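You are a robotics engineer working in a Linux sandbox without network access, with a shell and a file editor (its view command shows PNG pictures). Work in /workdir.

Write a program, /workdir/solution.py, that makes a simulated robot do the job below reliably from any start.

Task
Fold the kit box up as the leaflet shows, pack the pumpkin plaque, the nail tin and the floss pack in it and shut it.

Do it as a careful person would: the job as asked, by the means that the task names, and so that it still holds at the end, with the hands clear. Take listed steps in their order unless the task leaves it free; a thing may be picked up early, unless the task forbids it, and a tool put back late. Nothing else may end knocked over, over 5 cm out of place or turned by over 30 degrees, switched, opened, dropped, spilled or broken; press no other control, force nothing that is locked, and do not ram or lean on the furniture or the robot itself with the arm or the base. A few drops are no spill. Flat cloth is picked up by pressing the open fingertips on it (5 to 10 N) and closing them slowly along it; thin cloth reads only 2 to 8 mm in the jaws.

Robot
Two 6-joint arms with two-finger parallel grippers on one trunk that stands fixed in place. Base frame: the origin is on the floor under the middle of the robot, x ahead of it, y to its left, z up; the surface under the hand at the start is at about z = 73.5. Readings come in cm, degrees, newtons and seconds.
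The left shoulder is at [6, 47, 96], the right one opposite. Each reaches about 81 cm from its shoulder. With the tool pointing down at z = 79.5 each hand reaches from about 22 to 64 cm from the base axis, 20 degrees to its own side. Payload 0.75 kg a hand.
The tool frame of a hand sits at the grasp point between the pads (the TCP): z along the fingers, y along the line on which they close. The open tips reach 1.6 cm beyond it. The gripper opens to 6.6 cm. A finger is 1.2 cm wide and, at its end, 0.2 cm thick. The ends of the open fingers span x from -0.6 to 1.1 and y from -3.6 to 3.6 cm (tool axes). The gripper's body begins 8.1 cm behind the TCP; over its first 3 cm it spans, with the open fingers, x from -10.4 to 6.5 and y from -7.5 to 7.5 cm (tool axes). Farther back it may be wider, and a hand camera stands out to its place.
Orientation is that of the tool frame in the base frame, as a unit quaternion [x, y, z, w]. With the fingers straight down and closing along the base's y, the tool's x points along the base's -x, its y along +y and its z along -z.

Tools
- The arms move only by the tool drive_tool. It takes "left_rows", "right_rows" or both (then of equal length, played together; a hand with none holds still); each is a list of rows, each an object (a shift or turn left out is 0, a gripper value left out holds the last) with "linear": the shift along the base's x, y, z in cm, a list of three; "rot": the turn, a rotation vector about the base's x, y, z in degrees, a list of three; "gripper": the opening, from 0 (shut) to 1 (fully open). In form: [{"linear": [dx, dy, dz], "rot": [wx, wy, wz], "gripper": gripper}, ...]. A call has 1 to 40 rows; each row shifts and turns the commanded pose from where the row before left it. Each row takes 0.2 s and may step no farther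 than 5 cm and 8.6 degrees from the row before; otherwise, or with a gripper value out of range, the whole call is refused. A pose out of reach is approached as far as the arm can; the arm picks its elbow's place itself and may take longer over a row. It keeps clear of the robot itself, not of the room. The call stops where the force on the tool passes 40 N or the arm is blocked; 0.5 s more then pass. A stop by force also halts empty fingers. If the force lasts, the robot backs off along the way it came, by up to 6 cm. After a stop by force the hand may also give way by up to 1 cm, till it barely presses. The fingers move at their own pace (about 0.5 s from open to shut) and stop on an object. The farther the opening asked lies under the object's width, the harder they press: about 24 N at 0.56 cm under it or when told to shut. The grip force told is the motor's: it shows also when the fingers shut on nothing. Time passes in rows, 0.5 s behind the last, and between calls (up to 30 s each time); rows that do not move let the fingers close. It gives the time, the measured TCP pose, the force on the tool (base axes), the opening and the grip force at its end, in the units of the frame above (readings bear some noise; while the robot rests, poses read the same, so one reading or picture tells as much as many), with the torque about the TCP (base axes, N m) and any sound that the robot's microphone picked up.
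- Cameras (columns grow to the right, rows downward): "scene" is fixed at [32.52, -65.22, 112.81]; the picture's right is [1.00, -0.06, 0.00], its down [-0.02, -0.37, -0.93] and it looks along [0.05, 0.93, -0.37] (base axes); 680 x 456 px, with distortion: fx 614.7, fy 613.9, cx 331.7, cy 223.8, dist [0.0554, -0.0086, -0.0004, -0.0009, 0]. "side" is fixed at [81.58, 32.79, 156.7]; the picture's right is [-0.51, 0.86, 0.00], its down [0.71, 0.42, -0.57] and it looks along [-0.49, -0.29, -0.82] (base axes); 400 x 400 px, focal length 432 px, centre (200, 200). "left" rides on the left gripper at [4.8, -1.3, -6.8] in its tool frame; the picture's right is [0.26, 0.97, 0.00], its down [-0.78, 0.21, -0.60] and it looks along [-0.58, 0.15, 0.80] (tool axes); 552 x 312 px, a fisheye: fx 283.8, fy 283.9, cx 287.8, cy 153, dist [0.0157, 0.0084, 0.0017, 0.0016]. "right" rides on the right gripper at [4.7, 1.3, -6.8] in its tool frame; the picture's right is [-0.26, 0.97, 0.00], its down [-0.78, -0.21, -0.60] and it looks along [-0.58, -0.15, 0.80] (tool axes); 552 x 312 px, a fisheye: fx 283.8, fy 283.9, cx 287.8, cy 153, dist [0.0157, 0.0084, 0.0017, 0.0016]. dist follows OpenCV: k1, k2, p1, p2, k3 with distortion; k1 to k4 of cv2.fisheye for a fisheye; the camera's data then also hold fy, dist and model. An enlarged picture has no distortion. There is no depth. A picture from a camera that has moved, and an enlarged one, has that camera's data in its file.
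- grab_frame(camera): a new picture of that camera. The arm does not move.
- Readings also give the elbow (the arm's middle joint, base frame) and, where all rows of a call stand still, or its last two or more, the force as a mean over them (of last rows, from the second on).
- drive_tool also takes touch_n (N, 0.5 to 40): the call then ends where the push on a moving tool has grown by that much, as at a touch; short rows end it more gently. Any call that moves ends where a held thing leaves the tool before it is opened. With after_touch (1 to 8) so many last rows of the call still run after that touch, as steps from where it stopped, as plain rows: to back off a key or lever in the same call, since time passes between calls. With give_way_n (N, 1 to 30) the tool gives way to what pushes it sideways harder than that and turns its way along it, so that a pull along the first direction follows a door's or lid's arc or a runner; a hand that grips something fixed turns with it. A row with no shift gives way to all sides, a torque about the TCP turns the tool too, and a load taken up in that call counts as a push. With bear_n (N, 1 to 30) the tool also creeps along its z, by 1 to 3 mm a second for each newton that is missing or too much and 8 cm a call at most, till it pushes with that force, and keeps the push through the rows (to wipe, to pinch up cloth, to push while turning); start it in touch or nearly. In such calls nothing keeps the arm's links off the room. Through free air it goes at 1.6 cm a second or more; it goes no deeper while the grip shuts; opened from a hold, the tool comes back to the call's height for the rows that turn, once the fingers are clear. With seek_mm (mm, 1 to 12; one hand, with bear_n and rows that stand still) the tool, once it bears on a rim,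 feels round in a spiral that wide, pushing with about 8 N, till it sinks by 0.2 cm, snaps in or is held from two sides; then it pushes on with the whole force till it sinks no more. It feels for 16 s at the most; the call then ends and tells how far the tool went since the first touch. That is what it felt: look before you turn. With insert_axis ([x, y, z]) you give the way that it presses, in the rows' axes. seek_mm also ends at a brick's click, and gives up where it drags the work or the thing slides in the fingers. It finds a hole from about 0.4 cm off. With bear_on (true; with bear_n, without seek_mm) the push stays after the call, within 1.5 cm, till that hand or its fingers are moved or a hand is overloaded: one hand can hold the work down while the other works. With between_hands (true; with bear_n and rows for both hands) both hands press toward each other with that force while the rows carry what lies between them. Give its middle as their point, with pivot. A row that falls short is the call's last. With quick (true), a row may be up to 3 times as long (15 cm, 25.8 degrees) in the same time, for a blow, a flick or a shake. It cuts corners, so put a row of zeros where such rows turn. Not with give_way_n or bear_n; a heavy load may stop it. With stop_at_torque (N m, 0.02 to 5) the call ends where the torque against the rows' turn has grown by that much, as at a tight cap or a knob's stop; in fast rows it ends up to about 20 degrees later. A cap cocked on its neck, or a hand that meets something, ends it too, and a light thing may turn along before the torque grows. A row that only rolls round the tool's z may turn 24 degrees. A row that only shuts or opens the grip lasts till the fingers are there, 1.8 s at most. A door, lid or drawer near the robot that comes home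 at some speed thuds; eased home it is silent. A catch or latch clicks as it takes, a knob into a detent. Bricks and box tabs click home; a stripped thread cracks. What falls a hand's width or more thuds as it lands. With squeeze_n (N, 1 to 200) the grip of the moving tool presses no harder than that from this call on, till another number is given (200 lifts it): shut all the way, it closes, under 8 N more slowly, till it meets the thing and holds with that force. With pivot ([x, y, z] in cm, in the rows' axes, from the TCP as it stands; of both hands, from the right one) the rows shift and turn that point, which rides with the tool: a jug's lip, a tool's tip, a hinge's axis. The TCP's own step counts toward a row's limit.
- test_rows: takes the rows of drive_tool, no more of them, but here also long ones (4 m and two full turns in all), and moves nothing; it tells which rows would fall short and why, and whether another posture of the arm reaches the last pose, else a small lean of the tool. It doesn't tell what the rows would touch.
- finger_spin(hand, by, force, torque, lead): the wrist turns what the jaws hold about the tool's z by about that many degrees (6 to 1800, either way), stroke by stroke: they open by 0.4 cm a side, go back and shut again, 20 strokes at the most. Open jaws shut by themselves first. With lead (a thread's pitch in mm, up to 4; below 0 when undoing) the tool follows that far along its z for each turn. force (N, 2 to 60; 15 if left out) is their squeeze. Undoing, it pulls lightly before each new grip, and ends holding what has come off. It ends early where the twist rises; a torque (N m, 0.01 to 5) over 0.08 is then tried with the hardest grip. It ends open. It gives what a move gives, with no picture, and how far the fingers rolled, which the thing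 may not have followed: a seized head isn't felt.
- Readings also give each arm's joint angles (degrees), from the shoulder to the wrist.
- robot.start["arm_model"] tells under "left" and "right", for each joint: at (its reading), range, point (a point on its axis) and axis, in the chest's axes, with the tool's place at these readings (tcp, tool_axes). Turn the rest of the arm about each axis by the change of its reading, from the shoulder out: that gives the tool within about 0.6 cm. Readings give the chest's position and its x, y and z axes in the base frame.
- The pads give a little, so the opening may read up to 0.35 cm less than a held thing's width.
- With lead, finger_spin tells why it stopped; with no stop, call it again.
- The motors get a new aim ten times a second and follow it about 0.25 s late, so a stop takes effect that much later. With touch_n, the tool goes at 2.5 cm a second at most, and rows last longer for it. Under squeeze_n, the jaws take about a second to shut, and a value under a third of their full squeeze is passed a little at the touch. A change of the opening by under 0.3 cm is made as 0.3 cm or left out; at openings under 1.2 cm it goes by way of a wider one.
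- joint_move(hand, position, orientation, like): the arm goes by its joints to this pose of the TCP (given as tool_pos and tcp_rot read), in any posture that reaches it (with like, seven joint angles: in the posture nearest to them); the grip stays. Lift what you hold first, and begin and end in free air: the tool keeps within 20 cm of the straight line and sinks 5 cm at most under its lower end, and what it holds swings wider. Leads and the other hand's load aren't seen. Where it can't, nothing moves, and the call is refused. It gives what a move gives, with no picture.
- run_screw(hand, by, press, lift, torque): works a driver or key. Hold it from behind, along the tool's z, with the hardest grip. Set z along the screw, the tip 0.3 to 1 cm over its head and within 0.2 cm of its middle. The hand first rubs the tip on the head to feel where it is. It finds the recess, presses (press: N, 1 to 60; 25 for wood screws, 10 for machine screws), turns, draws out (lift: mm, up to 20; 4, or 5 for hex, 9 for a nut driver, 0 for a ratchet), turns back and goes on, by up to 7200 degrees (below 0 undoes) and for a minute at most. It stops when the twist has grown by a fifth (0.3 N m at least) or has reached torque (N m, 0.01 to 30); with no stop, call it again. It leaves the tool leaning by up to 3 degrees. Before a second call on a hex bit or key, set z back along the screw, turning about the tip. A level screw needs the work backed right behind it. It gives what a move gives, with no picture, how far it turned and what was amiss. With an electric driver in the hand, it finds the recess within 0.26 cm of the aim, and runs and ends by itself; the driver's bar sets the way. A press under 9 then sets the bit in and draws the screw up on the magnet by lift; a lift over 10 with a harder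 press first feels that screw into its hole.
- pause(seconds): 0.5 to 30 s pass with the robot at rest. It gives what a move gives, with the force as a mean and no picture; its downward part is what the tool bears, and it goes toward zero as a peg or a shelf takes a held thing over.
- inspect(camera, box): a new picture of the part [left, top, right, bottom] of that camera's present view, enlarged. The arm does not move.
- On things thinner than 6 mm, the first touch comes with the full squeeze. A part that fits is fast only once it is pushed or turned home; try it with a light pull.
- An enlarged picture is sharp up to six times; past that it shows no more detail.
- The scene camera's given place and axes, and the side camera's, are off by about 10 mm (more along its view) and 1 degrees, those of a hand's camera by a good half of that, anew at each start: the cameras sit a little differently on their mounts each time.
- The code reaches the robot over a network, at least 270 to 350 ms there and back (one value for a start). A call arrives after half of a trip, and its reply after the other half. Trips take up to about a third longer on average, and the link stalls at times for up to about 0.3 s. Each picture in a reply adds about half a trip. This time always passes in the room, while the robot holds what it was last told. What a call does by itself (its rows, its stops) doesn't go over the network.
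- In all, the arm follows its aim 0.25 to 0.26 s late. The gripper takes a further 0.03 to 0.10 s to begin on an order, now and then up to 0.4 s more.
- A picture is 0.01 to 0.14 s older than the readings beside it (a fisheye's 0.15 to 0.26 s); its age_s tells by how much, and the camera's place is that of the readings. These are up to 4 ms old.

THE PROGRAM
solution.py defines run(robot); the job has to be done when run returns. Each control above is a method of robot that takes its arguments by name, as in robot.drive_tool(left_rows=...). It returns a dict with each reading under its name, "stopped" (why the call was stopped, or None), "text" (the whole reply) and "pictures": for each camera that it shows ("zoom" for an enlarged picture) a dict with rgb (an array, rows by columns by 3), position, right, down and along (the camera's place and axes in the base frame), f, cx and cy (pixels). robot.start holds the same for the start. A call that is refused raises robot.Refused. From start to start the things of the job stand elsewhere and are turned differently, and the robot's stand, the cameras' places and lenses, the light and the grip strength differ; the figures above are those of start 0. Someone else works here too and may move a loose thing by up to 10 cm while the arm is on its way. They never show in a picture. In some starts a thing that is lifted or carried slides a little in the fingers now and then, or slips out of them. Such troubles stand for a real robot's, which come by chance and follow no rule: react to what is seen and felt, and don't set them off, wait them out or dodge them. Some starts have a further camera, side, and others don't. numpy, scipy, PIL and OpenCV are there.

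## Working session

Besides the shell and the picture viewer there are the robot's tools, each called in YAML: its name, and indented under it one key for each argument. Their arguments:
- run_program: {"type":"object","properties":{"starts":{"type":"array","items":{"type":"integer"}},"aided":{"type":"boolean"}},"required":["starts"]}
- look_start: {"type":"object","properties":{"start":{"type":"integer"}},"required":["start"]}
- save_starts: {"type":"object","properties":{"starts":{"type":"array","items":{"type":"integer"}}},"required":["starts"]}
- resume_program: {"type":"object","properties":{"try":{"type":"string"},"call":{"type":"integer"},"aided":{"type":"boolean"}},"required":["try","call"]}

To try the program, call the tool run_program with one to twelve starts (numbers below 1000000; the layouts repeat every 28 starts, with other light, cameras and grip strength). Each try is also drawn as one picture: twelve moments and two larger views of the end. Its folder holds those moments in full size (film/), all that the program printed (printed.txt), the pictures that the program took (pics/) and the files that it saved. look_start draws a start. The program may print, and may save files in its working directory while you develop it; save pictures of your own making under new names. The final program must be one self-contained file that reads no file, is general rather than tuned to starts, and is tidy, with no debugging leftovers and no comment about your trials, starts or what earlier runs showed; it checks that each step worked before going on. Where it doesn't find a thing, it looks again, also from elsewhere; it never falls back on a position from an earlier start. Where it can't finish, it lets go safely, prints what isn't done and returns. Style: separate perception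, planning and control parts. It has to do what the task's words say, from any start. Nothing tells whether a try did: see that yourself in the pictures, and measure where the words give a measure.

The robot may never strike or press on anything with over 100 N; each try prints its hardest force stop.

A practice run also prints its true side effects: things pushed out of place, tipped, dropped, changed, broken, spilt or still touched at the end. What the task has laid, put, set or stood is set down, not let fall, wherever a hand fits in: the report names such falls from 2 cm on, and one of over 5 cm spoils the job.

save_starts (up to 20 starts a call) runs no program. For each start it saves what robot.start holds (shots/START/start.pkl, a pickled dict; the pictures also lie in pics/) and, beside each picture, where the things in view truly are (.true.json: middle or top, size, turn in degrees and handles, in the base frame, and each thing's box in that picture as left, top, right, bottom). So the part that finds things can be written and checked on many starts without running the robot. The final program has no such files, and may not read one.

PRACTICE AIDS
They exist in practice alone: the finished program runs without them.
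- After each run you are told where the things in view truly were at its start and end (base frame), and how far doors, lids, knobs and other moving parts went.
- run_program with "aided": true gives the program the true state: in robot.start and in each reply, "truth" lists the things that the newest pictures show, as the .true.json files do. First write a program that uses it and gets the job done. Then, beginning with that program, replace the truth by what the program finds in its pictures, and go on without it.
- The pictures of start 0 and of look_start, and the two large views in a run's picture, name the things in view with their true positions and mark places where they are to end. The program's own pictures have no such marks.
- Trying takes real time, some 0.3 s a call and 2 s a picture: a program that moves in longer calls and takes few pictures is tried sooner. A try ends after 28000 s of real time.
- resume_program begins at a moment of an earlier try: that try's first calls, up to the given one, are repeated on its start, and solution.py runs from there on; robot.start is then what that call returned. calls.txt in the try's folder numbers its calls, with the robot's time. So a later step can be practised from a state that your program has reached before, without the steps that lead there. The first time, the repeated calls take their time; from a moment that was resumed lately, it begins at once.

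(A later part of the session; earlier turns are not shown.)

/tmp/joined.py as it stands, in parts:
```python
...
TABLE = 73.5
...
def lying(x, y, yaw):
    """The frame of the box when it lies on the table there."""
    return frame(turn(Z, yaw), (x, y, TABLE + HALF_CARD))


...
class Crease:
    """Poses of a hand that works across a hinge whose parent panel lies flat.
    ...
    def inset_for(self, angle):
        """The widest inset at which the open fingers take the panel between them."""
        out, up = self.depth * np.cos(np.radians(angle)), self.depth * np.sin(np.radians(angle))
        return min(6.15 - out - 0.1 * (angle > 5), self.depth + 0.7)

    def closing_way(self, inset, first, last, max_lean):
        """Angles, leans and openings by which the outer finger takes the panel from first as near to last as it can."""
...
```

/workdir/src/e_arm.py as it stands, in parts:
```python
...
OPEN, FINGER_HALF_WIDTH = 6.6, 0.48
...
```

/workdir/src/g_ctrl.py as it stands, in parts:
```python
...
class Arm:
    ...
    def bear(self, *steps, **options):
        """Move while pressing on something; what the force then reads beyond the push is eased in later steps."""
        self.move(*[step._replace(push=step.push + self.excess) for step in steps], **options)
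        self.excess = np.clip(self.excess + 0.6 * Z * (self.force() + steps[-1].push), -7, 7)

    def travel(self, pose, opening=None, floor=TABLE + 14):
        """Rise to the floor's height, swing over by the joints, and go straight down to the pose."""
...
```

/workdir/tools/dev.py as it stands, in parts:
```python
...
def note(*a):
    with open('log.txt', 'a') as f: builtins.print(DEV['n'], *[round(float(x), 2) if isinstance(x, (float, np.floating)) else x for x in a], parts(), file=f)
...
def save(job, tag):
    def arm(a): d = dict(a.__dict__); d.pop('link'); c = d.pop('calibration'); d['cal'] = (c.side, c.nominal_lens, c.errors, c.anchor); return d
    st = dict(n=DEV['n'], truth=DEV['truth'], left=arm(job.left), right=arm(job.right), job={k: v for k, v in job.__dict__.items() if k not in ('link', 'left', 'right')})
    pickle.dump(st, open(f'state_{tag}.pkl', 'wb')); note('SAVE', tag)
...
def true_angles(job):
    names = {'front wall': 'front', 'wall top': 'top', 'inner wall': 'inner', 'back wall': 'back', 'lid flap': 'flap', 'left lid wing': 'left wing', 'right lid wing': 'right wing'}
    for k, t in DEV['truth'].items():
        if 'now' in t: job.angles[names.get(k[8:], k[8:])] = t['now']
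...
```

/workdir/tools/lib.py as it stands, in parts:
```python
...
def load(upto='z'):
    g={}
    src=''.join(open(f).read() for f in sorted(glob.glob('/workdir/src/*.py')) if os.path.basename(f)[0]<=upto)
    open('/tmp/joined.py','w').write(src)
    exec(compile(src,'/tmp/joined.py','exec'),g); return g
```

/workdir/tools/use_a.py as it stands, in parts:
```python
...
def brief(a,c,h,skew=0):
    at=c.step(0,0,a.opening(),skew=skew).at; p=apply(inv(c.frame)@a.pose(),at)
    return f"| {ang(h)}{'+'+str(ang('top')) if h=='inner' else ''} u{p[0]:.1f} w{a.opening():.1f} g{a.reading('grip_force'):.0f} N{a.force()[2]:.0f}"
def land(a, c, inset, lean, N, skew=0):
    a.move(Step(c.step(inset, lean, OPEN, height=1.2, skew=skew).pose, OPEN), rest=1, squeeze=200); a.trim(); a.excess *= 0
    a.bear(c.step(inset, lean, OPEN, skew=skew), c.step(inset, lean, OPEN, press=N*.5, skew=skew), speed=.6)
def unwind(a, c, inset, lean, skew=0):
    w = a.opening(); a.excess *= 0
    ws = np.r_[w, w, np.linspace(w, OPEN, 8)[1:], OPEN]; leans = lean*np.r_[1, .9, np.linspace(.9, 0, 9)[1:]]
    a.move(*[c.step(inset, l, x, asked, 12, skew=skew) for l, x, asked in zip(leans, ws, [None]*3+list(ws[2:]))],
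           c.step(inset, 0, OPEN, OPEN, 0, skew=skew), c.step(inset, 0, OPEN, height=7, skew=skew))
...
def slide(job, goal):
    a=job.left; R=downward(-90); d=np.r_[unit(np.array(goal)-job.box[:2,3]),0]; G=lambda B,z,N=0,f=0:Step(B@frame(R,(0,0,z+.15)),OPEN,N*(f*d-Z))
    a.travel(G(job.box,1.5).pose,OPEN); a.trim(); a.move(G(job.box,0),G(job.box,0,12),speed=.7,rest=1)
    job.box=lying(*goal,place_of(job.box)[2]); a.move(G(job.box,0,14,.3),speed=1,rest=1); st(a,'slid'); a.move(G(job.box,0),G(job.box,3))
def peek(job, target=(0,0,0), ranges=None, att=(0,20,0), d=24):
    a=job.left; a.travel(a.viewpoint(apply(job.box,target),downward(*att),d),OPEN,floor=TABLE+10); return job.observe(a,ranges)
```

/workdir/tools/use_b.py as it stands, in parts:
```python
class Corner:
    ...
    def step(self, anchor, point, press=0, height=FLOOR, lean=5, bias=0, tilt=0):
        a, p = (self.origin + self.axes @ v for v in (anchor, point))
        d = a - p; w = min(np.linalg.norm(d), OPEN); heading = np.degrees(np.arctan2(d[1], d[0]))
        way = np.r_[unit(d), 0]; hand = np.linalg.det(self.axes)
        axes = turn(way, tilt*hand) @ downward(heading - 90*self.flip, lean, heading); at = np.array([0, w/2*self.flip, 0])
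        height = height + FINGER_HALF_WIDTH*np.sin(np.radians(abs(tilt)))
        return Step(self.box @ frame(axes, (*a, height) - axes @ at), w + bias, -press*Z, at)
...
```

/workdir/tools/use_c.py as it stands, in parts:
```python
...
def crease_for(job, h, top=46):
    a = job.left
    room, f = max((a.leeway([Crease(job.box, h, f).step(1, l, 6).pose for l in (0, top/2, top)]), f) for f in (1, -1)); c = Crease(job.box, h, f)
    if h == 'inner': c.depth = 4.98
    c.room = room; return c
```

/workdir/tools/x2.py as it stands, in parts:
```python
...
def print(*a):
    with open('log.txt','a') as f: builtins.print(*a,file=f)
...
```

```bash
cd /workdir && for f in tools/use_a.py tools/use_b.py tools/use_c.py tools/use_d.py tools/dev.py tools/e.py tools/mk.py tools/lg tools/mont.py tools/lib.py; do echo "#### $f"; cat $f; done; ls runs | tail; ls runs/052_start16 runs/052_start16/film
```

```text
#### tools/use_a.py
def ang(h):
    n={'inner':'inner wall','flap':'lid flap','left wing':'left lid wing','right wing':'right lid wing','front':'front wall','top':'wall top','back':'back wall'}.get(h,h)
    t=DEV['truth'].get('kit box '+n,{}); return round(t.get('now',-99)) if t.get('n',0)>=DEV['n'] else '?'
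def brief(a,c,h,skew=0):
    at=c.step(0,0,a.opening(),skew=skew).at; p=apply(inv(c.frame)@a.pose(),at)
    return f"| {ang(h)}{'+'+str(ang('top')) if h=='inner' else ''} u{p[0]:.1f} w{a.opening():.1f} g{a.reading('grip_force'):.0f} N{a.force()[2]:.0f}"
def land(a, c, inset, lean, N, skew=0):
    a.move(Step(c.step(inset, lean, OPEN, height=1.2, skew=skew).pose, OPEN), rest=1, squeeze=200); a.trim(); a.excess *= 0
    a.bear(c.step(inset, lean, OPEN, skew=skew), c.step(inset, lean, OPEN, press=N*.5, skew=skew), speed=.6)
def unwind(a, c, inset, lean, skew=0):
    w = a.opening(); a.excess *= 0
    ws = np.r_[w, w, np.linspace(w, OPEN, 8)[1:], OPEN]; leans = lean*np.r_[1, .9, np.linspace(.9, 0, 9)[1:]]
    a.move(*[c.step(inset, l, x, asked, 12, skew=skew) for l, x, asked in zip(leans, ws, [None]*3+list(ws[2:]))],
           c.step(inset, 0, OPEN, OPEN, 0, skew=skew), c.step(inset, 0, OPEN, height=7, skew=skew))
def roll(a,c,h,inset,tops,N,skew,log):
    for d in tops:
        w = a.opening(); a.bear(c.step(inset, d, w, w-.7, N, skew=skew), spin=2.5); log+=[brief(a,c,h,skew)]
    note(*log, a.excess); unwind(a, c, inset, d, skew)
def scoop(a, c, h, N=25, F=12, skew=0):
    inset = c.inset_for(0); S = lambda lean, w, asked=None, n=N: c.step(inset, lean, w, asked, n, skew=skew)
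    load = lambda: a.torque_about(S(0, a.opening()).at) @ c.frame[:3,1]
    log=[h,'scoop']
    lean = -1.2; land(a, c, inset, lean, N, skew=skew)
    while lean > -7:
        lean -= .6; a.bear(S(lean, OPEN, n=.7*N), rest=1)
        if load() > .4: break
    for k in range(4):
        lean += .8 if k==0 else .3; a.bear(S(lean, OPEN))
        if load() < .2: break
    a.bear(S(lean, 6.3, 5.2), rest=5, squeeze=4)
    for k in range(6):
        lean -= .4; a.bear(S(lean, 6.3))
        if load() > .5: break
    a.bear(S(lean+2.5, 6.3),spin=1); a.bear(S(lean+2.5, 6.3), rest=3, squeeze=F)
    roll(a,c,h,inset,(5,14,24,35,46),N,skew,log)
def hoist(a,c,h,angle,N=22):
    inset=c.inset_for(angle); land(a,c,inset,0,N); log=[h,'hoist',inset]
    a.bear(c.step(inset,0,OPEN,None,N)); a.bear(c.step(inset,0,6.0,5.2,N),rest=4,squeeze=12)
    roll(a,c,h,inset,(14,30,46),N,0,log)
def close(a,c,h,angle,target,max_lean=38,N=20):
    inset=c.inset_for(angle); way=c.closing_way(inset,angle,target,max_lean); land(a,c,inset,0,N); log=[h,'close',inset]
    for part in np.array_split(np.array(way),3):
        a.bear(*[c.step(inset,lean,w-.15,w-.5,N) for _,lean,w in part],rest=1); log+=[brief(a,c,h),f'({part[-1,0]:.0f},{part[-1,1]:.0f},{part[-1,2]:.1f})']
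    note(*log); unwind(a,c,inset,way[-1][1]); return way[-1][0]
def fold(job,h,flip,target,want):
    a=job.left; c=Crease(job.box,h,flip); a.travel(c.step(2,15,OPEN,height=11).pose,OPEN,floor=TABLE+10); job.observe(a)
    for k in range(6):
        c=Crease(job.box,h,flip); angle=job.angles.get(h,0)
        if angle>want: break
        a.move(Step(c.step(c.inset_for(angle),0,OPEN,height=7).pose))
        if angle<3: scoop(a,c,h)
        elif angle<30: hoist(a,c,h,angle)
        else: close(a,c,h,angle,target)
        true_angles(job)
        a.move(Step(c.step(2,15,OPEN,height=11).pose),rest=1); job.observe(a,{h:(0,120)}); true_angles(job)
def slide(job, goal):
    a=job.left; R=downward(-90); d=np.r_[unit(np.array(goal)-job.box[:2,3]),0]; G=lambda B,z,N=0,f=0:Step(B@frame(R,(0,0,z+.15)),OPEN,N*(f*d-Z))
    a.travel(G(job.box,1.5).pose,OPEN); a.trim(); a.move(G(job.box,0),G(job.box,0,12),speed=.7,rest=1)
    job.box=lying(*goal,place_of(job.box)[2]); a.move(G(job.box,0,14,.3),speed=1,rest=1); st(a,'slid'); a.move(G(job.box,0),G(job.box,3))
def peek(job, target=(0,0,0), ranges=None, att=(0,20,0), d=24):
    a=job.left; a.travel(a.viewpoint(apply(job.box,target),downward(*att),d),OPEN,floor=TABLE+10); return job.observe(a,ranges)
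#### tools/use_b.py
class Corner:
    def __init__(self, box, ear, flip):
        s, t = np.sign(PANELS[ear].hinge[:2])
        self.box, self.flip = box, flip
        self.origin, self.axes = np.array([s*7.65, t*7.35]), np.diag([-s, -t])
    def step(self, anchor, point, press=0, height=FLOOR, lean=5, bias=0, tilt=0):
        a, p = (self.origin + self.axes @ v for v in (anchor, point))
        d = a - p; w = min(np.linalg.norm(d), OPEN); heading = np.degrees(np.arctan2(d[1], d[0]))
        way = np.r_[unit(d), 0]; hand = np.linalg.det(self.axes)
        axes = turn(way, tilt*hand) @ downward(heading - 90*self.flip, lean, heading); at = np.array([0, w/2*self.flip, 0])
        height = height + FINGER_HALF_WIDTH*np.sin(np.radians(abs(tilt)))
        return Step(self.box @ frame(axes, (*a, height) - axes @ at), w + bias, -press*Z, at)
def polar(theta, r): return r*np.array([np.sin(np.radians(theta)), -np.cos(np.radians(theta))])
def sweep(job, h, N=22, parts=4, end_u=2.7):
    a = job.left; side = h.split()[0]+' side'; t0 = job.angles.get(h, 0); n = polar(t0+90, 1); thales = t0 < 33
    start = polar(t0, 3.0 if thales else 5.2) - n*(max(5*np.cos(np.radians(job.angles[side]))*n[0], 0) + .5); anchor = start + OPEN*n
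    way = [(start, 2, 0)]
    if thales:
        for t in np.arange(t0-4, 175, 5.):
            m = polar(t+90, 1); w = anchor@m + .1
            if w < .55: break
            way.append((anchor - w*m, 3, 0))
    else:
        for t in np.arange(t0-4, 175, 6.):
            p = polar(t, np.interp(t-t0, (0, 30, 100), (5.2, 4.4, 4.0)))
            if t > 110 and (np.linalg.norm(p-anchor) > OPEN or p[0] < end_u): break
            way.append((p, np.interp(t-t0, (0, 30), (3, 9)), 0))
    best = None
    for flip in (1, -1):
        c = Corner(job.box, h, flip); room = a.leeway([c.step(anchor, p, lean=l, tilt=x).pose for p, l, x in way])
        if best is None or room > best[0]: best = (room, c)
    c = best[1]; S = lambda i, **k: c.step(anchor, way[i][0], lean=way[i][1], tilt=way[i][2], **k)
    high = c.step(anchor-1.2*n, start-1.2*n, height=6.5, lean=2, tilt=way[0][2])
    a.travel(high.pose, OPEN, floor=TABLE+7); a.trim(); a.move(S(0, height=1.2), rest=1); a.trim(); a.excess *= 0
    a.bear(S(0), S(0, press=N*.5), speed=.6); a.bear(S(0, press=N)); log = [h, c.flip, best[0], ang(h), ang(side)]
    for part in np.array_split(np.arange(1, len(way)), parts):
        a.bear(*[S(i, press=N) for i in part], rest=1); log += ['|', way[part[-1]][0].round(1), ang(h), ang(side), f'w{a.opening():.1f}/{S(part[-1]).opening:.1f} g{a.reading("grip_force"):.0f}']
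    note(*log); a.excess *= 0
    back = list(range(len(way)-1, 1, -2))+[1]
    a.move(*[S(i, press=14) for i in back], S(1)); a.move(S(1, height=7))
#### tools/use_c.py
def face_pose(box, angles, h, r, lean, flip, along=0):
    """Hand with its ends on panel h, r from the hinge; lean is the fingers' angle to the panel."""
    P = PANELS[h]; F = box @ panel_frames(angles)[h]
    local = frame(np.column_stack([-P.outward, np.cross(Z, -P.outward), Z]), P.hinge)
    return F @ local @ frame(turn(Y, -90 + lean) @ downward(-90*flip), (-r, along, 0))
def haul(job, goal, h='left side'):
    a = job.left; goal = lying(*goal)
    G = lambda B, f, r=3.6: face_pose(B, job.angles, f[0], r, 3, f[1])
    room, f = max((a.leeway([G(job.box, f), G(goal, f)]), f) for f in [(h, s) for s in (1, -1) for h in ('left side', 'right side')])
    a.travel(G(job.box, f, 7), 3.4, floor=TABLE+10); a.trim(); a.move(Step(G(job.box, f)), rest=1); a.move(Step(G(job.box, f), 0), rest=4, squeeze=15)
    w = a.opening(); a.move(Step(G(goal, f)), rest=1, speed=1.5, spin=4); job.box = goal
    a.move(Step(G(goal, f), 3.0), rest=1); a.move(Step(G(goal, f, 8))); note('hauled', room, w)
def nudge(job, h, N=14):
    a = job.left; angle = job.angles[h]
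    best = max((a.leeway([Crease(job.box, h, f).step(3.5, 0, 6).pose]), f) for f in (1, -1)); c = Crease(job.box, h, best[1]); inset = c.inset_for(angle)-.3
    a.travel(c.step(inset, 0, OPEN, height=7).pose, OPEN, floor=TABLE+7); land(a, c, inset, 2, N)
    a.bear(c.step(inset, 2, OPEN, None, N), *[c.step(inset, 2, w, w, N) for w in np.linspace(OPEN, inset+.1, 5)], rest=1); note('nudge', best)
    a.move(*[c.step(inset, 2, w, w, N) for w in np.linspace(inset+.1, OPEN, 4)], c.step(inset, 2, OPEN), c.step(inset, 2, OPEN, height=7))
def crease_for(job, h, top=46):
    a = job.left
    room, f = max((a.leeway([Crease(job.box, h, f).step(1, l, 6).pose for l in (0, top/2, top)]), f) for f in (1, -1)); c = Crease(job.box, h, f)
    if h == 'inner': c.depth = 4.98
    c.room = room; return c
#### tools/use_d.py
def pin(job, point, lean=30, N=25):
    a = job.left; p = np.r_[point, FLOOR+.1]
    G = lambda yaw, z=0: job.box @ frame(downward(yaw, lean, 90), p + z*Z)
    room, yaw = max((a.leeway([G(y)]), y) for y in (0, 180))
    a.travel(G(yaw, 1.5), 0.2, floor=TABLE+9); a.trim(); a.excess *= 0
    a.bear(Step(G(yaw)), Step(G(yaw), None, -N*.6*Z), speed=.6); a.bear(Step(G(yaw), None, -N*Z)); st(a, f'pin {room:.1f}', job.box)
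def unpin(job):
    a = job.left; p = a.aim(); a.move(Step(p), Step(frame(origin=2*Z)@p), Step(frame(origin=9*Z+job.box[:3,1]*3)@p))
def heading2(d): return np.array([-np.cos(np.radians(d)), np.sin(np.radians(d))])
def roll_step(c, x, front, top, inner, r, lean, w, squeeze=0):
    way = front+top+inner; I = 5.31*heading2(front) + .68*heading2(front+top); E = I + 4.98*heading2(way)
    flank = max(way, 116+lean); tip = E - (4.98-r)*heading2(flank) + np.interp(way, (150, 230), (.35, .15))*heading2(flank-90)
    if w is None: w = (tip[0]+.15)/np.cos(np.radians(lean))
    s = c.step(tip[0], lean, w, w-squeeze, height=tip[1]); return s._replace(pose=frame(origin=c.frame[:3,1]*x)@s.pose)
def front_log(): return f"|{ang('front')},{ang('top')},{ang('inner')} s{ang('left side')},{ang('right side')} e{ang('left front ear')},{ang('right front ear')}"
def roll_front(job, x=0):
    a = job.right; i0 = job.angles['inner']+job.angles.get('top',0)
    W = [(0,0,i0-12,3.4,-30,.2),(0,0,i0,3.4,-30,.2),(8,4,i0+9,3.4,-30,.2),(25,8,42,3.4,-30,.2),(45,10,44,3.4,-30,.2),(65,12,46,3.5,-28,.2),(82,14,48,3.6,-25,3),(90,25,55,3.7,-25,OPEN),(91,35,60,3.8,-25,OPEN),(91,45,65,3.8,-22,6)]
    V = [(91,55,70,3.8,-17,None),(91,65,75,3.8,-11,None),(91,75,80,3.8,-5,None),(90,85,85,3.8,0,None),(90,90,90,3.8,0,None)]
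    room, f = max((a.leeway([roll_step(Crease(job.box,'front',f), x, *w).pose for w in W+V]), f) for f in (1,-1)); note('room', room, f)
    c = Crease(job.box,'front',f); a.travel(frame(origin=9*Z-job.box[:3,1]*2)@roll_step(c,x,*W[0]).pose, OPEN); job.observe(a)
    c = Crease(job.box,'front',f); S = lambda w: roll_step(c, x, *w); first = S(W[1]); first = first._replace(pose=frame(origin=-job.box[:3,1]*1.2)@first.pose)
    a.move(first._replace(pose=frame(origin=4*Z)@first.pose), first, rest=1); a.trim(); log=[]
    for w in W[1:]:
        a.move(S(w), speed=.8, rest=1); log += [front_log(), (c.frame[:3,:3].T@a.force()).round()[::2]]
    note(*log); unpin(job); note(front_log()); log=[]
    for w in V:
        a.move(S(w), speed=.5, spin=3, rest=1); log += [front_log(), (c.frame[:3,:3].T@a.force()).round()[::2], a.opening()]
    a.move(S(V[-1])._replace(opening=0), rest=4); note(*log, front_log(), a.opening())
    a.move(S(V[-1])._replace(opening=0, push=-12*Z), rest=2); note(front_log(), a.opening())
    a.move(S(V[-1])._replace(opening=0)); a.move(S(V[-1])._replace(opening=2.5), rest=2); note(front_log())
    a.move(Step(frame(origin=9*Z)@a.aim()))
#### tools/dev.py


# ======== development wrapper
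import pickle, base64, builtins, traceback
np.set_printoptions(precision=2, suppress=True, linewidth=200)
DEV = {'n': 0, 'pics': [], 'truth': {}}
def parts():
    o = ''
    for k, t in DEV['truth'].items():
        if k == 'kit box': o = f"[{t['centre'][0]},{t['centre'][1]} {t['yaw']:.0f}" + (f" t{t['tilt']}" if t['tilt'] else '') + o
        elif abs(t.get('now', 0)) > 1.5: o += ' ' + ''.join(w[0] for w in k[8:].split()) + f"={t['now']:.0f}" + ('' if t['n'] >= DEV['n'] - 1 else '?')
    return o + ']' if o else ''
def note(*a):
    with open('log.txt', 'a') as f: builtins.print(DEV['n'], *[round(float(x), 2) if isinstance(x, (float, np.floating)) else x for x in a], parts(), file=f)
class Counted:
    def __init__(s, r): s.r = r; s.start = r.start; s.Refused = r.Refused
    def __getattr__(s, k):
        def f(**kw):
            r = getattr(s.r, k)(**kw); DEV['n'] += 1
            for t in r.get('truth', []): DEV['truth'][t['name']] = {**t, 'n': DEV['n']}
            for key in r:
                if 'sound' in key or 'heard' in key: note('SOUND', r[key])
            return r
        return f
_look = Arm.look
def look_(self, margin=5):
    v, c = _look(self, margin); j = DEV.get('job')
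    with open('views.pkl', 'ab') as f:
        pickle.dump(dict(n=DEV['n'], side=self.side, rgb=v.rgb.astype(np.uint8), hidden=np.packbits(v.hidden), view={k: x for k, x in v.__dict__.items() if k not in ('rgb', 'hidden')}, camera=c, box=j and j.box, angles=j and dict(j.angles), truth=dict(DEV['truth'])), f)
    return v, c
Arm.look = look_
def save(job, tag):
    def arm(a): d = dict(a.__dict__); d.pop('link'); c = d.pop('calibration'); d['cal'] = (c.side, c.nominal_lens, c.errors, c.anchor); return d
    st = dict(n=DEV['n'], truth=DEV['truth'], left=arm(job.left), right=arm(job.right), job={k: v for k, v in job.__dict__.items() if k not in ('link', 'left', 'right')})
    pickle.dump(st, open(f'state_{tag}.pkl', 'wb')); note('SAVE', tag)
def begin(robot):
    robot = Counted(robot)
    if not STATE:
        job = DEV['job'] = Job(robot); return job
    st = pickle.loads(base64.b64decode(STATE)); job = DEV['job'] = Job.__new__(Job); job.link = Link(robot); job.__dict__.update(st['job']); DEV['n'] = st['n']; DEV['truth'] = st['truth']
    for side in ('left', 'right'):
        a = Arm.__new__(Arm); d = st[side]; a.calibration = Calibration(*d.pop('cal')); a.excess = np.zeros(3); a.__dict__.update(d); a.link = job.link; setattr(job, side, a)
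    return job
def true_angles(job):
    names = {'front wall': 'front', 'wall top': 'top', 'inner wall': 'inner', 'back wall': 'back', 'lid flap': 'flap', 'left lid wing': 'left wing', 'right lid wing': 'right wing'}
    for k, t in DEV['truth'].items():
        if 'now' in t: job.angles[names.get(k[8:], k[8:])] = t['now']
def st(arm, tag, F=None):
    F = np.eye(4) if F is None else F; p = inv(F) @ arm.pose(); e = inv(F) @ arm.aim()
    note(tag, 'p', p[:3, 3].round(2), 'e', (p - e)[:3, 3].round(1), rotvec(p[:3, :3] @ e[:3, :3].T).round(1), 'F', (F[:3, :3].T @ arm.force()).round(), 'w', arm.opening(), arm.reading('grip_force'))
def run(robot):
    job = begin(robot)
    try: experiment(job)
    except Exception as e: note('FAIL', repr(e)[:300], [(f.name, f.lineno) for f in traceback.extract_tb(e.__traceback__)][1:])
#### tools/e.py
def experiment(job):
    haul(job,(31.5,12.5,-10)); peek(job); true_angles(job); save(job,'near')
    pin(job,(1,0)); roll_front(job); true_angles(job); job.park(job.right); peek(job); save(job,'front')
#### tools/mk.py
# mk.py [run tag]: joins src + dev + tools/e.py into solution.py, optionally with a saved state
import sys,glob,base64,pickle
src=''.join(open(f).read() for f in sorted(glob.glob('/workdir/src/*.py')))
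state=''
if len(sys.argv)>2:
    f=glob.glob(f'/workdir/runs/{sys.argv[1]}*/state_{sys.argv[2]}.pkl')[0]; state=base64.b64encode(open(f,'rb').read()).decode(); print(f,'call',pickle.load(open(f,'rb'))['n'])
s=src+open('/workdir/tools/dev.py').read()+f'\nSTATE = {state!r}\n'+''.join(open(f).read() for f in sorted(glob.glob('/workdir/tools/use_*.py')))+open('/workdir/tools/e.py').read()
compile(s,'solution.py','exec'); open('/workdir/solution.py','w').write(s)
#### tools/lg
#!/bin/bash
# lg [n runs] [grep -v pattern] ; env Q = sed pattern of part names to drop
for d in $(ls -d /workdir/runs/* | tail -${1:-1}); do echo "== $(basename $d)"; grep -v "${2:-^$}" $d/log.txt | sed -E "s/np.float64//g; s/\[ */[/g; s/\. /  /g; s/\.\]/]/g; s/  */ /g; s/ (${Q:-zzz})=[-0-9?]*//g" | cut -c1-${W:-230}; done
#### tools/mont.py
import sys,cv2,numpy as np,glob
# usage: mont.py cols width files...
cols=int(sys.argv[1]); w=int(sys.argv[2]); fs=sys.argv[3:]
ims=[]
for f in fs:
    im=cv2.imread(f); h=int(w*0.66); s=min(w/im.shape[1],h/im.shape[0]); im=cv2.resize(im,None,fx=s,fy=s,interpolation=cv2.INTER_AREA if s<1 else cv2.INTER_CUBIC)
    o=np.zeros((h,w,3),np.uint8); o[:im.shape[0],:im.shape[1]]=im[:h,:w]
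    cv2.putText(o,f.split('/')[-1][:-4],(3,14),0,0.5,(0,0,255),1); ims.append(o)
while len(ims)%cols: ims.append(ims[0]*0)
cv2.imwrite('/workdir/pics/m.png',np.vstack([np.hstack(ims[i:i+cols]) for i in range(0,len(ims),cols)]))
#### tools/lib.py
import glob,sys,os
def load(upto='z'):
    g={}
    src=''.join(open(f).read() for f in sorted(glob.glob('/workdir/src/*.py')) if os.path.basename(f)[0]<=upto)
    open('/tmp/joined.py','w').write(src)
    exec(compile(src,'/tmp/joined.py','exec'),g); return g
043_start16
044_start16
045_start16
046_start16
047_start16
048_start16
049_start16
050_start16
051_start16
052_start16
runs/052_start16:
calls.txt
film
film.png
log.txt
pics
printed.txt
solution.py
state_front.pkl
state_near.pkl
views.pkl

runs/052_start16/film:
00_721s.png
01_721s.png
02_760s.png
03_760s.png
04_760s.png
05_803s.png
06_803s.png
07_846s.png
08_846s.png
09_846s.png
10_860s.png
11_860s.png
```

View /workdir/runs/052_start16/film.png

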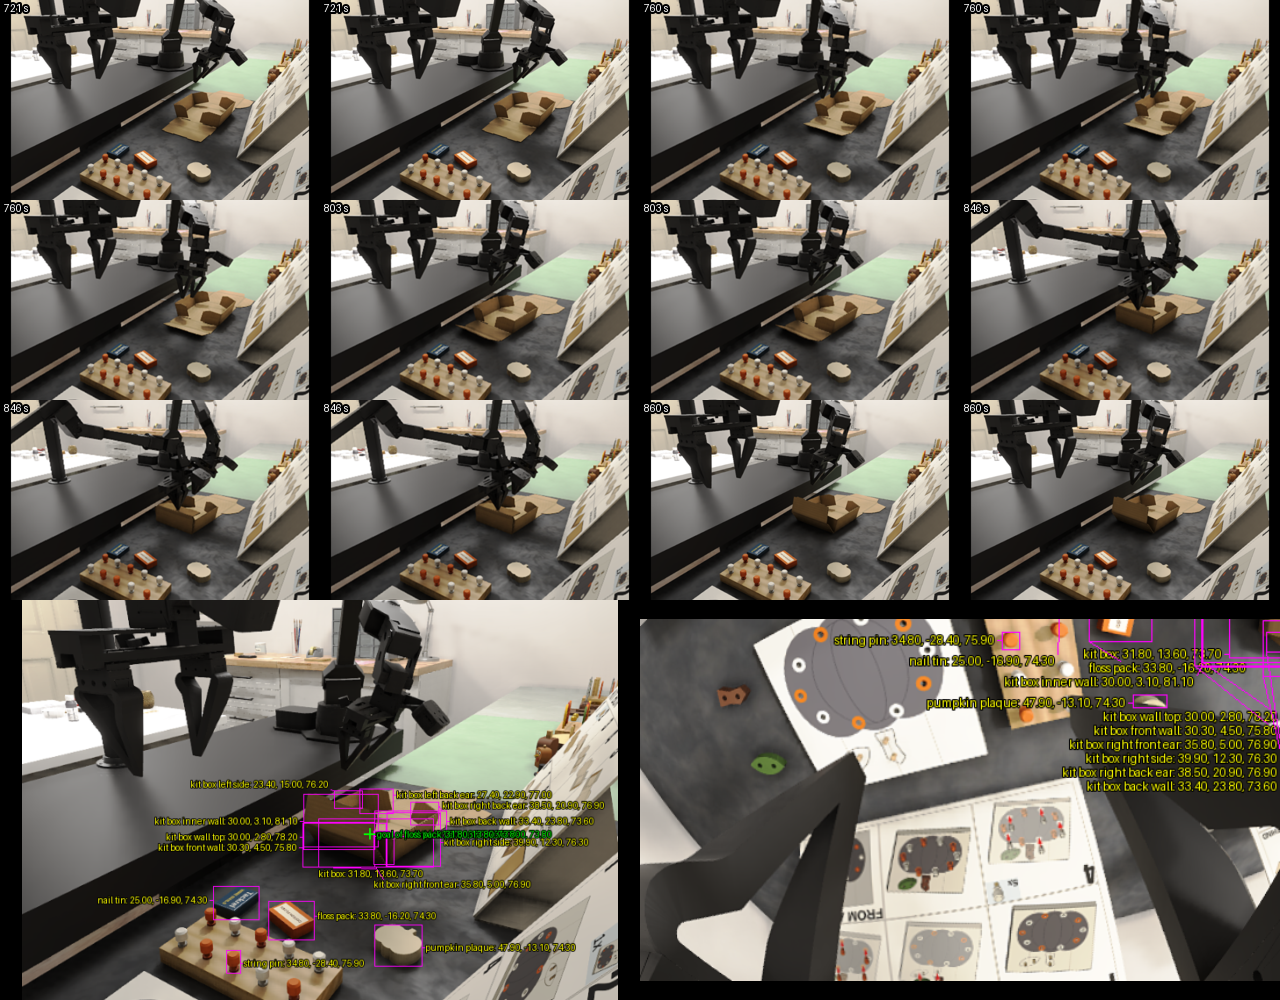

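```bash
cd /workdir && W=900 tools/lg; cat runs/052_start16/calls.txt | tail -32 | cut -c1-200
```

```text
== 052_start16
361 hauled 5.52 0.22 [31.5,12.5 -10 ls=72 rs=77 lfe=72 lbe=69 rbe=72 rfe=72 iw=29]
363 seen [31.69 12.74 -9.65] {} 0.91 247 [31.5,12.5 -10 ls=72 rs=77 lfe=72 lbe=69 rbe=72 rfe=72 iw=29]
363 SAVE near [31.5,12.5 -10 ls=72 rs=77 lfe=72 lbe=69 rbe=72 rfe=72 iw=29]
366 pin 5.2 p [1.03 0.06 0.25] e [0 0.1 -0.1] [0.2 -0.3 -0.1] F [2 -1 21] w 0.02 0.0 [31.6,12.5 -10 ls=72 rs=77 lfe=72 lbe=69 rbe=72 rfe=72 iw=29]
366 room 1.19 1 [31.6,12.5 -10 ls=72 rs=77 lfe=72 lbe=69 rbe=72 rfe=72 iw=29]
368 seen [31.76 12.69 -9.33] {} 0.75 97 [31.6,12.5 -10 ls=72 rs=77 lfe=72 lbe=69 rbe=72 rfe=72 iw=29]
378 |0,0,29 s72,77 e72,72 [-2 1] |4,3,38 s72,77 e72,72 [-2 -2] |16,8,51 s72,77 e72,72 [-1 -4] |35,9,57 s72,77 e72,72 [-6 1] |57,10,56 s70,73 e76,77 [-6 1] |72,10,61 s68,72 e82,83 [-5 2] |64,14,81 s68,71 e85,82 [-8 19] |76,13,80 s69,71 e104,100 [-7 23] |82,12,80 s71,72 e113,110 [-6 24] [31.6,12.5 -9 ls=71 fw=82 rs=72 lfe=113 wt=12 lbe=69 rbe=72 rfe=110 iw=80]
379 |82,12,80 s71,73 e114,110 [31.6,12.5 -9 ls=71 fw=82 rs=73 lfe=114 wt=12 lbe=69 rbe=72 rfe=110 iw=80]
385 |91,12,79 s76,77 e128,124 [-4 20] 4.08 |93,11,79 s77,78 e129,125 [-2 21] 3.34 |93,11,79 s77,78 e129,125 [-2 23] 2.53 |93,12,78 s77,78 e130,125 [-3 24] 1.54 |92,12,79 s77,78 e128,123 [8 21] 0.94 |95,12,77 s79,79 e132,127 0.0 [31.6,12.7 -9 ls=79 fw=95 rs=79 lfe=132 wt=12 lbe=69 rbe=72 rfe=127 iw=77]
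386 |95,13,77 s79,80 e132,128 0.0 [31.6,12.7 -9 ls=79 fw=95 rs=80 lfe=132 wt=13 lbe=69 rbe=72 rfe=128 iw=77]
388 |85,13,81 s76,78 e117,92 [31.6,12.7 -9 ls=76 fw=85 rs=78 lfe=117 wt=13 lbe=69 rbe=72 rfe=92 iw=81]
392 seen [31.87 13.85 -9.38] {} 0.87 232 [31.8,13.6 -9 ls=73 fw=54 rs=77 lfe=76 lbe=69 rbe=72 rfe=78 iw=47]
392 SAVE front [31.8,13.6 -9 ls=73 fw=54 rs=77 lfe=76 lbe=69 rbe=72 rfe=78 iw=47]
361 797.9 s drive_tool
362 802.6 s drive_tool
363 802.9 s grab_frame
364 806.6 s drive_tool
365 808.5 s drive_tool
366 809.8 s drive_tool
367 814.0 s drive_tool
368 814.4 s grab_frame
369 816.6 s drive_tool
370 818.1 s drive_tool
371 819.9 s drive_tool
372 822.0 s drive_tool
373 824.1 s drive_tool
374 826.4 s drive_tool
375 828.1 s drive_tool
376 829.8 s drive_tool
377 831.2 s drive_tool
378 832.7 s drive_tool
379 835.4 s drive_tool
380 836.9 s drive_tool
381 838.3 s drive_tool
382 839.8 s drive_tool
383 841.3 s drive_tool
384 842.5 s drive_tool
385 844.6 s drive_tool
386 846.2 s drive_tool
387 847.7 s drive_tool
388 849.4 s drive_tool
389 851.1 s drive_tool
390 856.0 s drive_tool
391 859.1 s drive_tool
392 859.4 s grab_frame
```

```bash
cd /workdir && python3 -c "
import cv2
im=cv2.imread('runs/052_start16/film/08_846s.png'); print(im.shape)
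h,w=im.shape[:2]
c=im[int(h*.25):int(h*.75),int(w*.45):int(w*.9)]
c=cv2.resize(c,None,fx=3,fy=3,interpolation=cv2.INTER_CUBIC)
import numpy as np
c=(255*(c/255.)**.6).astype('uint8')
cv2.imwrite('pics/m.png',c)"
```

```text
(400, 640, 3)
```

View /workdir/pics/m.png

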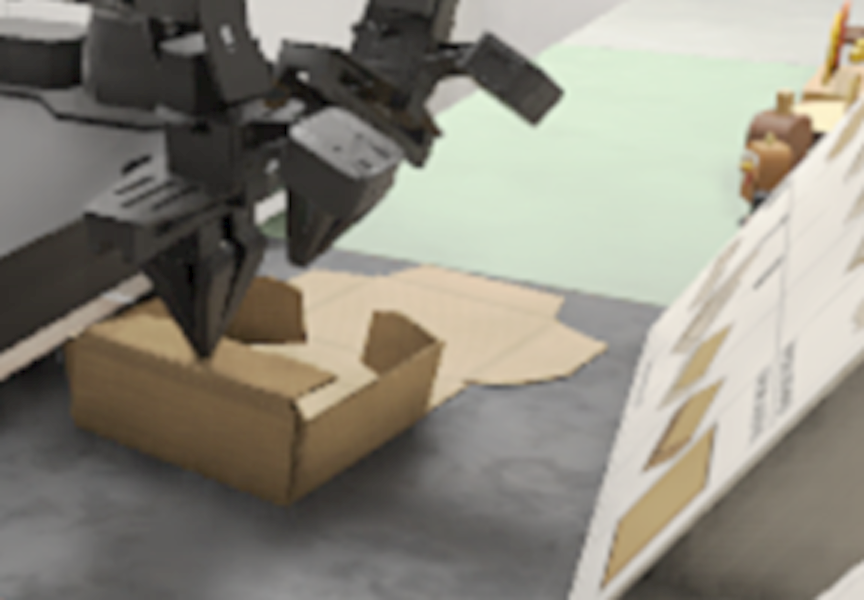

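```bash
cd /workdir && for r in 041 048 049 050 051; do echo "## $r"; sed -n '/^def experiment/,$p' runs/${r}_start16/solution.py; done; grep -v seen runs/041_start16/log.txt | sed -E "s/np.float64//g; s/\[ */[/g; s/\. /  /g; s/  */ /g" | cut -c1-260 | tail -6; grep -v seen runs/048_start16/log.txt | sed -E "s/np.float64//g; s/\[ */[/g; s/\. /  /g; s/  */ /g" | cut -c1-260 | head -4
```

```text
## 041
def experiment(job):
    slide(job,(36.5,17)); peek(job); save(job,'sides')
    job.park(job.left); hold(job,(0,-17))
    for h in('left back ear','left front ear','right back ear','right front ear'):
        push_ear(job,h); true_angles(job); a=job.left
        a.move(Step(frame(origin=9*Z)@a.aim()),rest=1); job.observe(a,{h:(0,120)}); true_angles(job)
    unhold(job); peek(job); save(job,'ears')
## 048
def experiment(job):
    true_angles(job); slide(job,(38,15.5)); peek(job)
    for h in('left back ear','right back ear','left front ear','right front ear'):
        a=job.left
        for k in range(3):
            if job.angles.get(h,0)>72: break
            sweep(job,h,parts=2); true_angles(job)
            a.move(Step(frame(origin=7*Z)@a.aim()),rest=1); f=job.observe(a); true_angles(job); assert f.share>.7
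    peek(job); save(job,'ears')
    h='inner'; c=Crease(job.box,h,-1); c.depth=4.98
    a.travel(c.step(2,15,OPEN,height=11).pose,OPEN,floor=TABLE+10); job.observe(a)
    for k in range(3):
        c=Crease(job.box,h,-1); c.depth=4.98; angle=job.angles.get(h,0)+job.angles.get('top',0)
        a.move(Step(c.step(c.inset_for(angle),0,OPEN,height=7).pose))
        if angle<3: scoop(a,c,h)
        else: hoist(a,c,h,0)
        true_angles(job); a.move(Step(c.step(2,15,OPEN,height=11).pose),rest=1); job.observe(a); true_angles(job); save(job,f'lift{k}')
## 049
def experiment(job):
    true_angles(job); haul(job,(36,20,-5)); f=peek(job); a=job.left
    for h in('left side','right side'): nudge(job,h); true_angles(job); peek(job)
    save(job,'ready')
    h='inner'; c=Crease(job.box,h,-1); c.depth=4.98
    a.travel(c.step(2,15,OPEN,height=11).pose,OPEN,floor=TABLE+10); job.observe(a)
    for k in range(3):
        c=Crease(job.box,h,-1); c.depth=4.98; angle=job.angles.get(h,0)+job.angles.get('top',0)
        a.move(Step(c.step(c.inset_for(angle),0,OPEN,height=7).pose))
        if angle<3: scoop(a,c,h)
        else: hoist(a,c,h,angle)
        true_angles(job); a.move(Step(c.step(2,15,OPEN,height=11).pose),rest=1); job.observe(a); true_angles(job); save(job,f'lift{k}')
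## 050
def experiment(job):
    true_angles(job); haul(job,(36,20,-5)); f=peek(job); a=job.left
    for h in('left side','right side'): nudge(job,h); true_angles(job); peek(job)
    save(job,'ready')
    h='inner'; c=Crease(job.box,h,-1); c.depth=4.98
    a.travel(c.step(2,15,OPEN,height=11).pose,OPEN,floor=TABLE+10); job.observe(a)
    for k in range(3):
        c=Crease(job.box,h,-1); c.depth=4.98; angle=job.angles.get(h,0)+job.angles.get('top',0)
        a.move(Step(c.step(c.inset_for(angle),0,OPEN,height=7).pose))
        if angle<3: scoop(a,c,h)
        else: hoist(a,c,h,angle)
        true_angles(job); a.move(Step(c.step(2,15,OPEN,height=11).pose),rest=1); job.observe(a); true_angles(job); save(job,f'lift{k}')
## 051
def experiment(job):
    a=job.left; h='inner'; c=crease_for(job,h); note(c.flip,c.room)
    a.travel(c.step(2,15,OPEN,height=11).pose,OPEN,floor=TABLE+10); job.observe(a)
    for k in range(3):
        c=crease_for(job,h); angle=job.angles.get(h,0)+job.angles.get('top',0)
        a.move(Step(c.step(c.inset_for(angle),0,OPEN,height=7).pose))
        if angle<3: scoop(a,c,h)
        else: hoist(a,c,h,angle)
        true_angles(job); a.move(Step(c.step(2,15,OPEN,height=11).pose),rest=1); job.observe(a); true_angles(job); save(job,f'lift{k}')
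175 hold 30 p [0.07 -17.03 0.23] e [0.1 -0 0 ] [0 0 -0.] F [5 4 22.] w 0.0 0.0 [35.4,16.3 8 ls=71 rs=76]
183 left back ear | 40.0 9 92 [-3 3 -0.] | 88.0 12 113 [-3 3 2.] | 128.0 1 117 [-3 2 2.] | 168.0 1 107 [-1 1 5.] | 1 94 [35.4,16.3 8 ls=72 rs=76]
193 left front ear | 39.9 7 89 [-1 0 -1.] | 87.9 9 109 [-0 -5 -1.] | 135.9 1 113 [0 -4 -1.] | 175.9 1 101 [1 -5 2.] | 1 94 [35.4,16.3 8 ls=73 rs=76]
203 right back ear | 39.3 8 95 [4 -2 -2.] | 87.3 12 116 [1 2 1.] | 135.3 1 121 [-2 2 1.] | 175.3 1 106 [-1 3 1.] | 1 97 [35.4,16.3 8 ls=72 rs=77]
213 right front ear | 39.3 6 95 [6 -7 -2.] | 87.3 8 116 [5 -5 0.] | 135.3 2 123 [5 -14 -1.] | 175.3 2 113 [-3 -10 4.] | 2 105 [33.9,16.4 12 ls=72 rs=77]
219 SAVE ears [33.9,16.4 12 ls=72 rs=77]
174 slid p [37.74 15.63 73.82] e [-0.3 0.1 0 ] [0.2 0.2 0.3] F [-9 3 16.] w 6.59 0.0 [37.5,15.3 9 ls=71 rs=76]
183 left back ear 1 4.2 0 71 | [1.5 -4.2] 20 87 w3.1/3.2 g0 | [4.1 -3.5] 49 86 w0.5/0.6 g0 [37.1,15.4 9 ls=86 rs=76 lbe=49]
193 left back ear -1 6.16 23 72 | [3.1 -3.3] 42 86 w3.3/3.4 g0 | [5.3 -1.6] 68 81 w0.7/0.7 g0 [38.3,15.0 10 ls=81 rs=76 lbe=68]
203 left back ear 1 7.03 34 72 | [4.2 -0.9] 110 81 w2.9/2.8 g0 | [3 2.7] 132 68 w5.8/5.8 g0 [39.3,15.0 14 ls=68 rs=76 lbe=132]
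```

```bash
cd /workdir
python3 - <<'E'
import sys; sys.path.insert(0,'tools'); import lib
g=lib.load(); globals().update(g)
c=Crease(lying(36,15,0),'left side',1)
for a0 in (57,76):
  ins=c.inset_for(a0); print(ins,[(round(a),round(l),round(w,1)) for a,l,w in c.closing_way(ins,a0,170,38)])
E
cat > tools/e.py <<'E'
def experiment(job):
    true_angles(job); slide(job,(38,15.5)); peek(job); a=job.left
    for h,target in(('left side',160),('right side',168)):
        c=crease_for(job,h,38); note(c.flip,c.room); angle=job.angles[h]
        a.travel(c.step(c.inset_for(angle),0,OPEN,height=7).pose,OPEN,floor=TABLE+10)
        inset=c.inset_for(angle); way=c.closing_way(inset,angle,target,38); land(a,c,inset,0,20)
        for part in np.array_split(np.array(way),6):
            a.bear(*[c.step(inset,lean,w-.15,w-.5,20) for _,lean,w in part],rest=1); note(brief(a,c,h),f'({part[-1,0]:.0f},{part[-1,1]:.0f},{part[-1,2]:.1f})')
        unwind(a,c,inset,way[-1][1]); true_angles(job); peek(job)
    save(job,'upright')
E
python3 tools/mk.py 041 sides
```

```text
3.152520333720056 [(57, 0, np.float64(5.8)), (62, 0, np.float64(5.4)), (67, 0, np.float64(5.0)), (72, 0, np.float64(4.5)), (77, 5, np.float64(4.5)), (82, 10, np.float64(4.5)), (86, 14, np.float64(4.4)), (91, 19, np.float64(4.4)), (96, 24, np.float64(4.3)), (101, 29, np.float64(4.2)), (106, 34, np.float64(4.0)), (111, 38, np.float64(3.8)), (116, 38, np.float64(3.3)), (121, 38, np.float64(2.9)), (126, 38, np.float64(2.6)), (131, 38, np.float64(2.4)), (136, 38, np.float64(2.2)), (141, 38, np.float64(2.0)), (145, 38, np.float64(1.9)), (150, 38, np.float64(1.7))]
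4.762975515409769 [(76, 4, np.float64(6.1)), (81, 9, np.float64(6.1)), (86, 14, np.float64(6.0)), (91, 19, np.float64(5.9)), (96, 24, np.float64(5.8)), (101, 29, np.float64(5.6)), (106, 31, np.float64(5.3)), (111, 32, np.float64(4.9)), (116, 33, np.float64(4.5)), (121, 33, np.float64(4.2)), (125, 34, np.float64(3.9)), (130, 34, np.float64(3.7)), (135, 33, np.float64(3.4)), (140, 32, np.float64(3.2)), (145, 31, np.float64(3.0)), (150, 29, np.float64(2.7)), (155, 26, np.float64(2.5)), (160, 22, np.float64(2.4))]
/workdir/runs/041_start16/state_sides.pkl call 171
```

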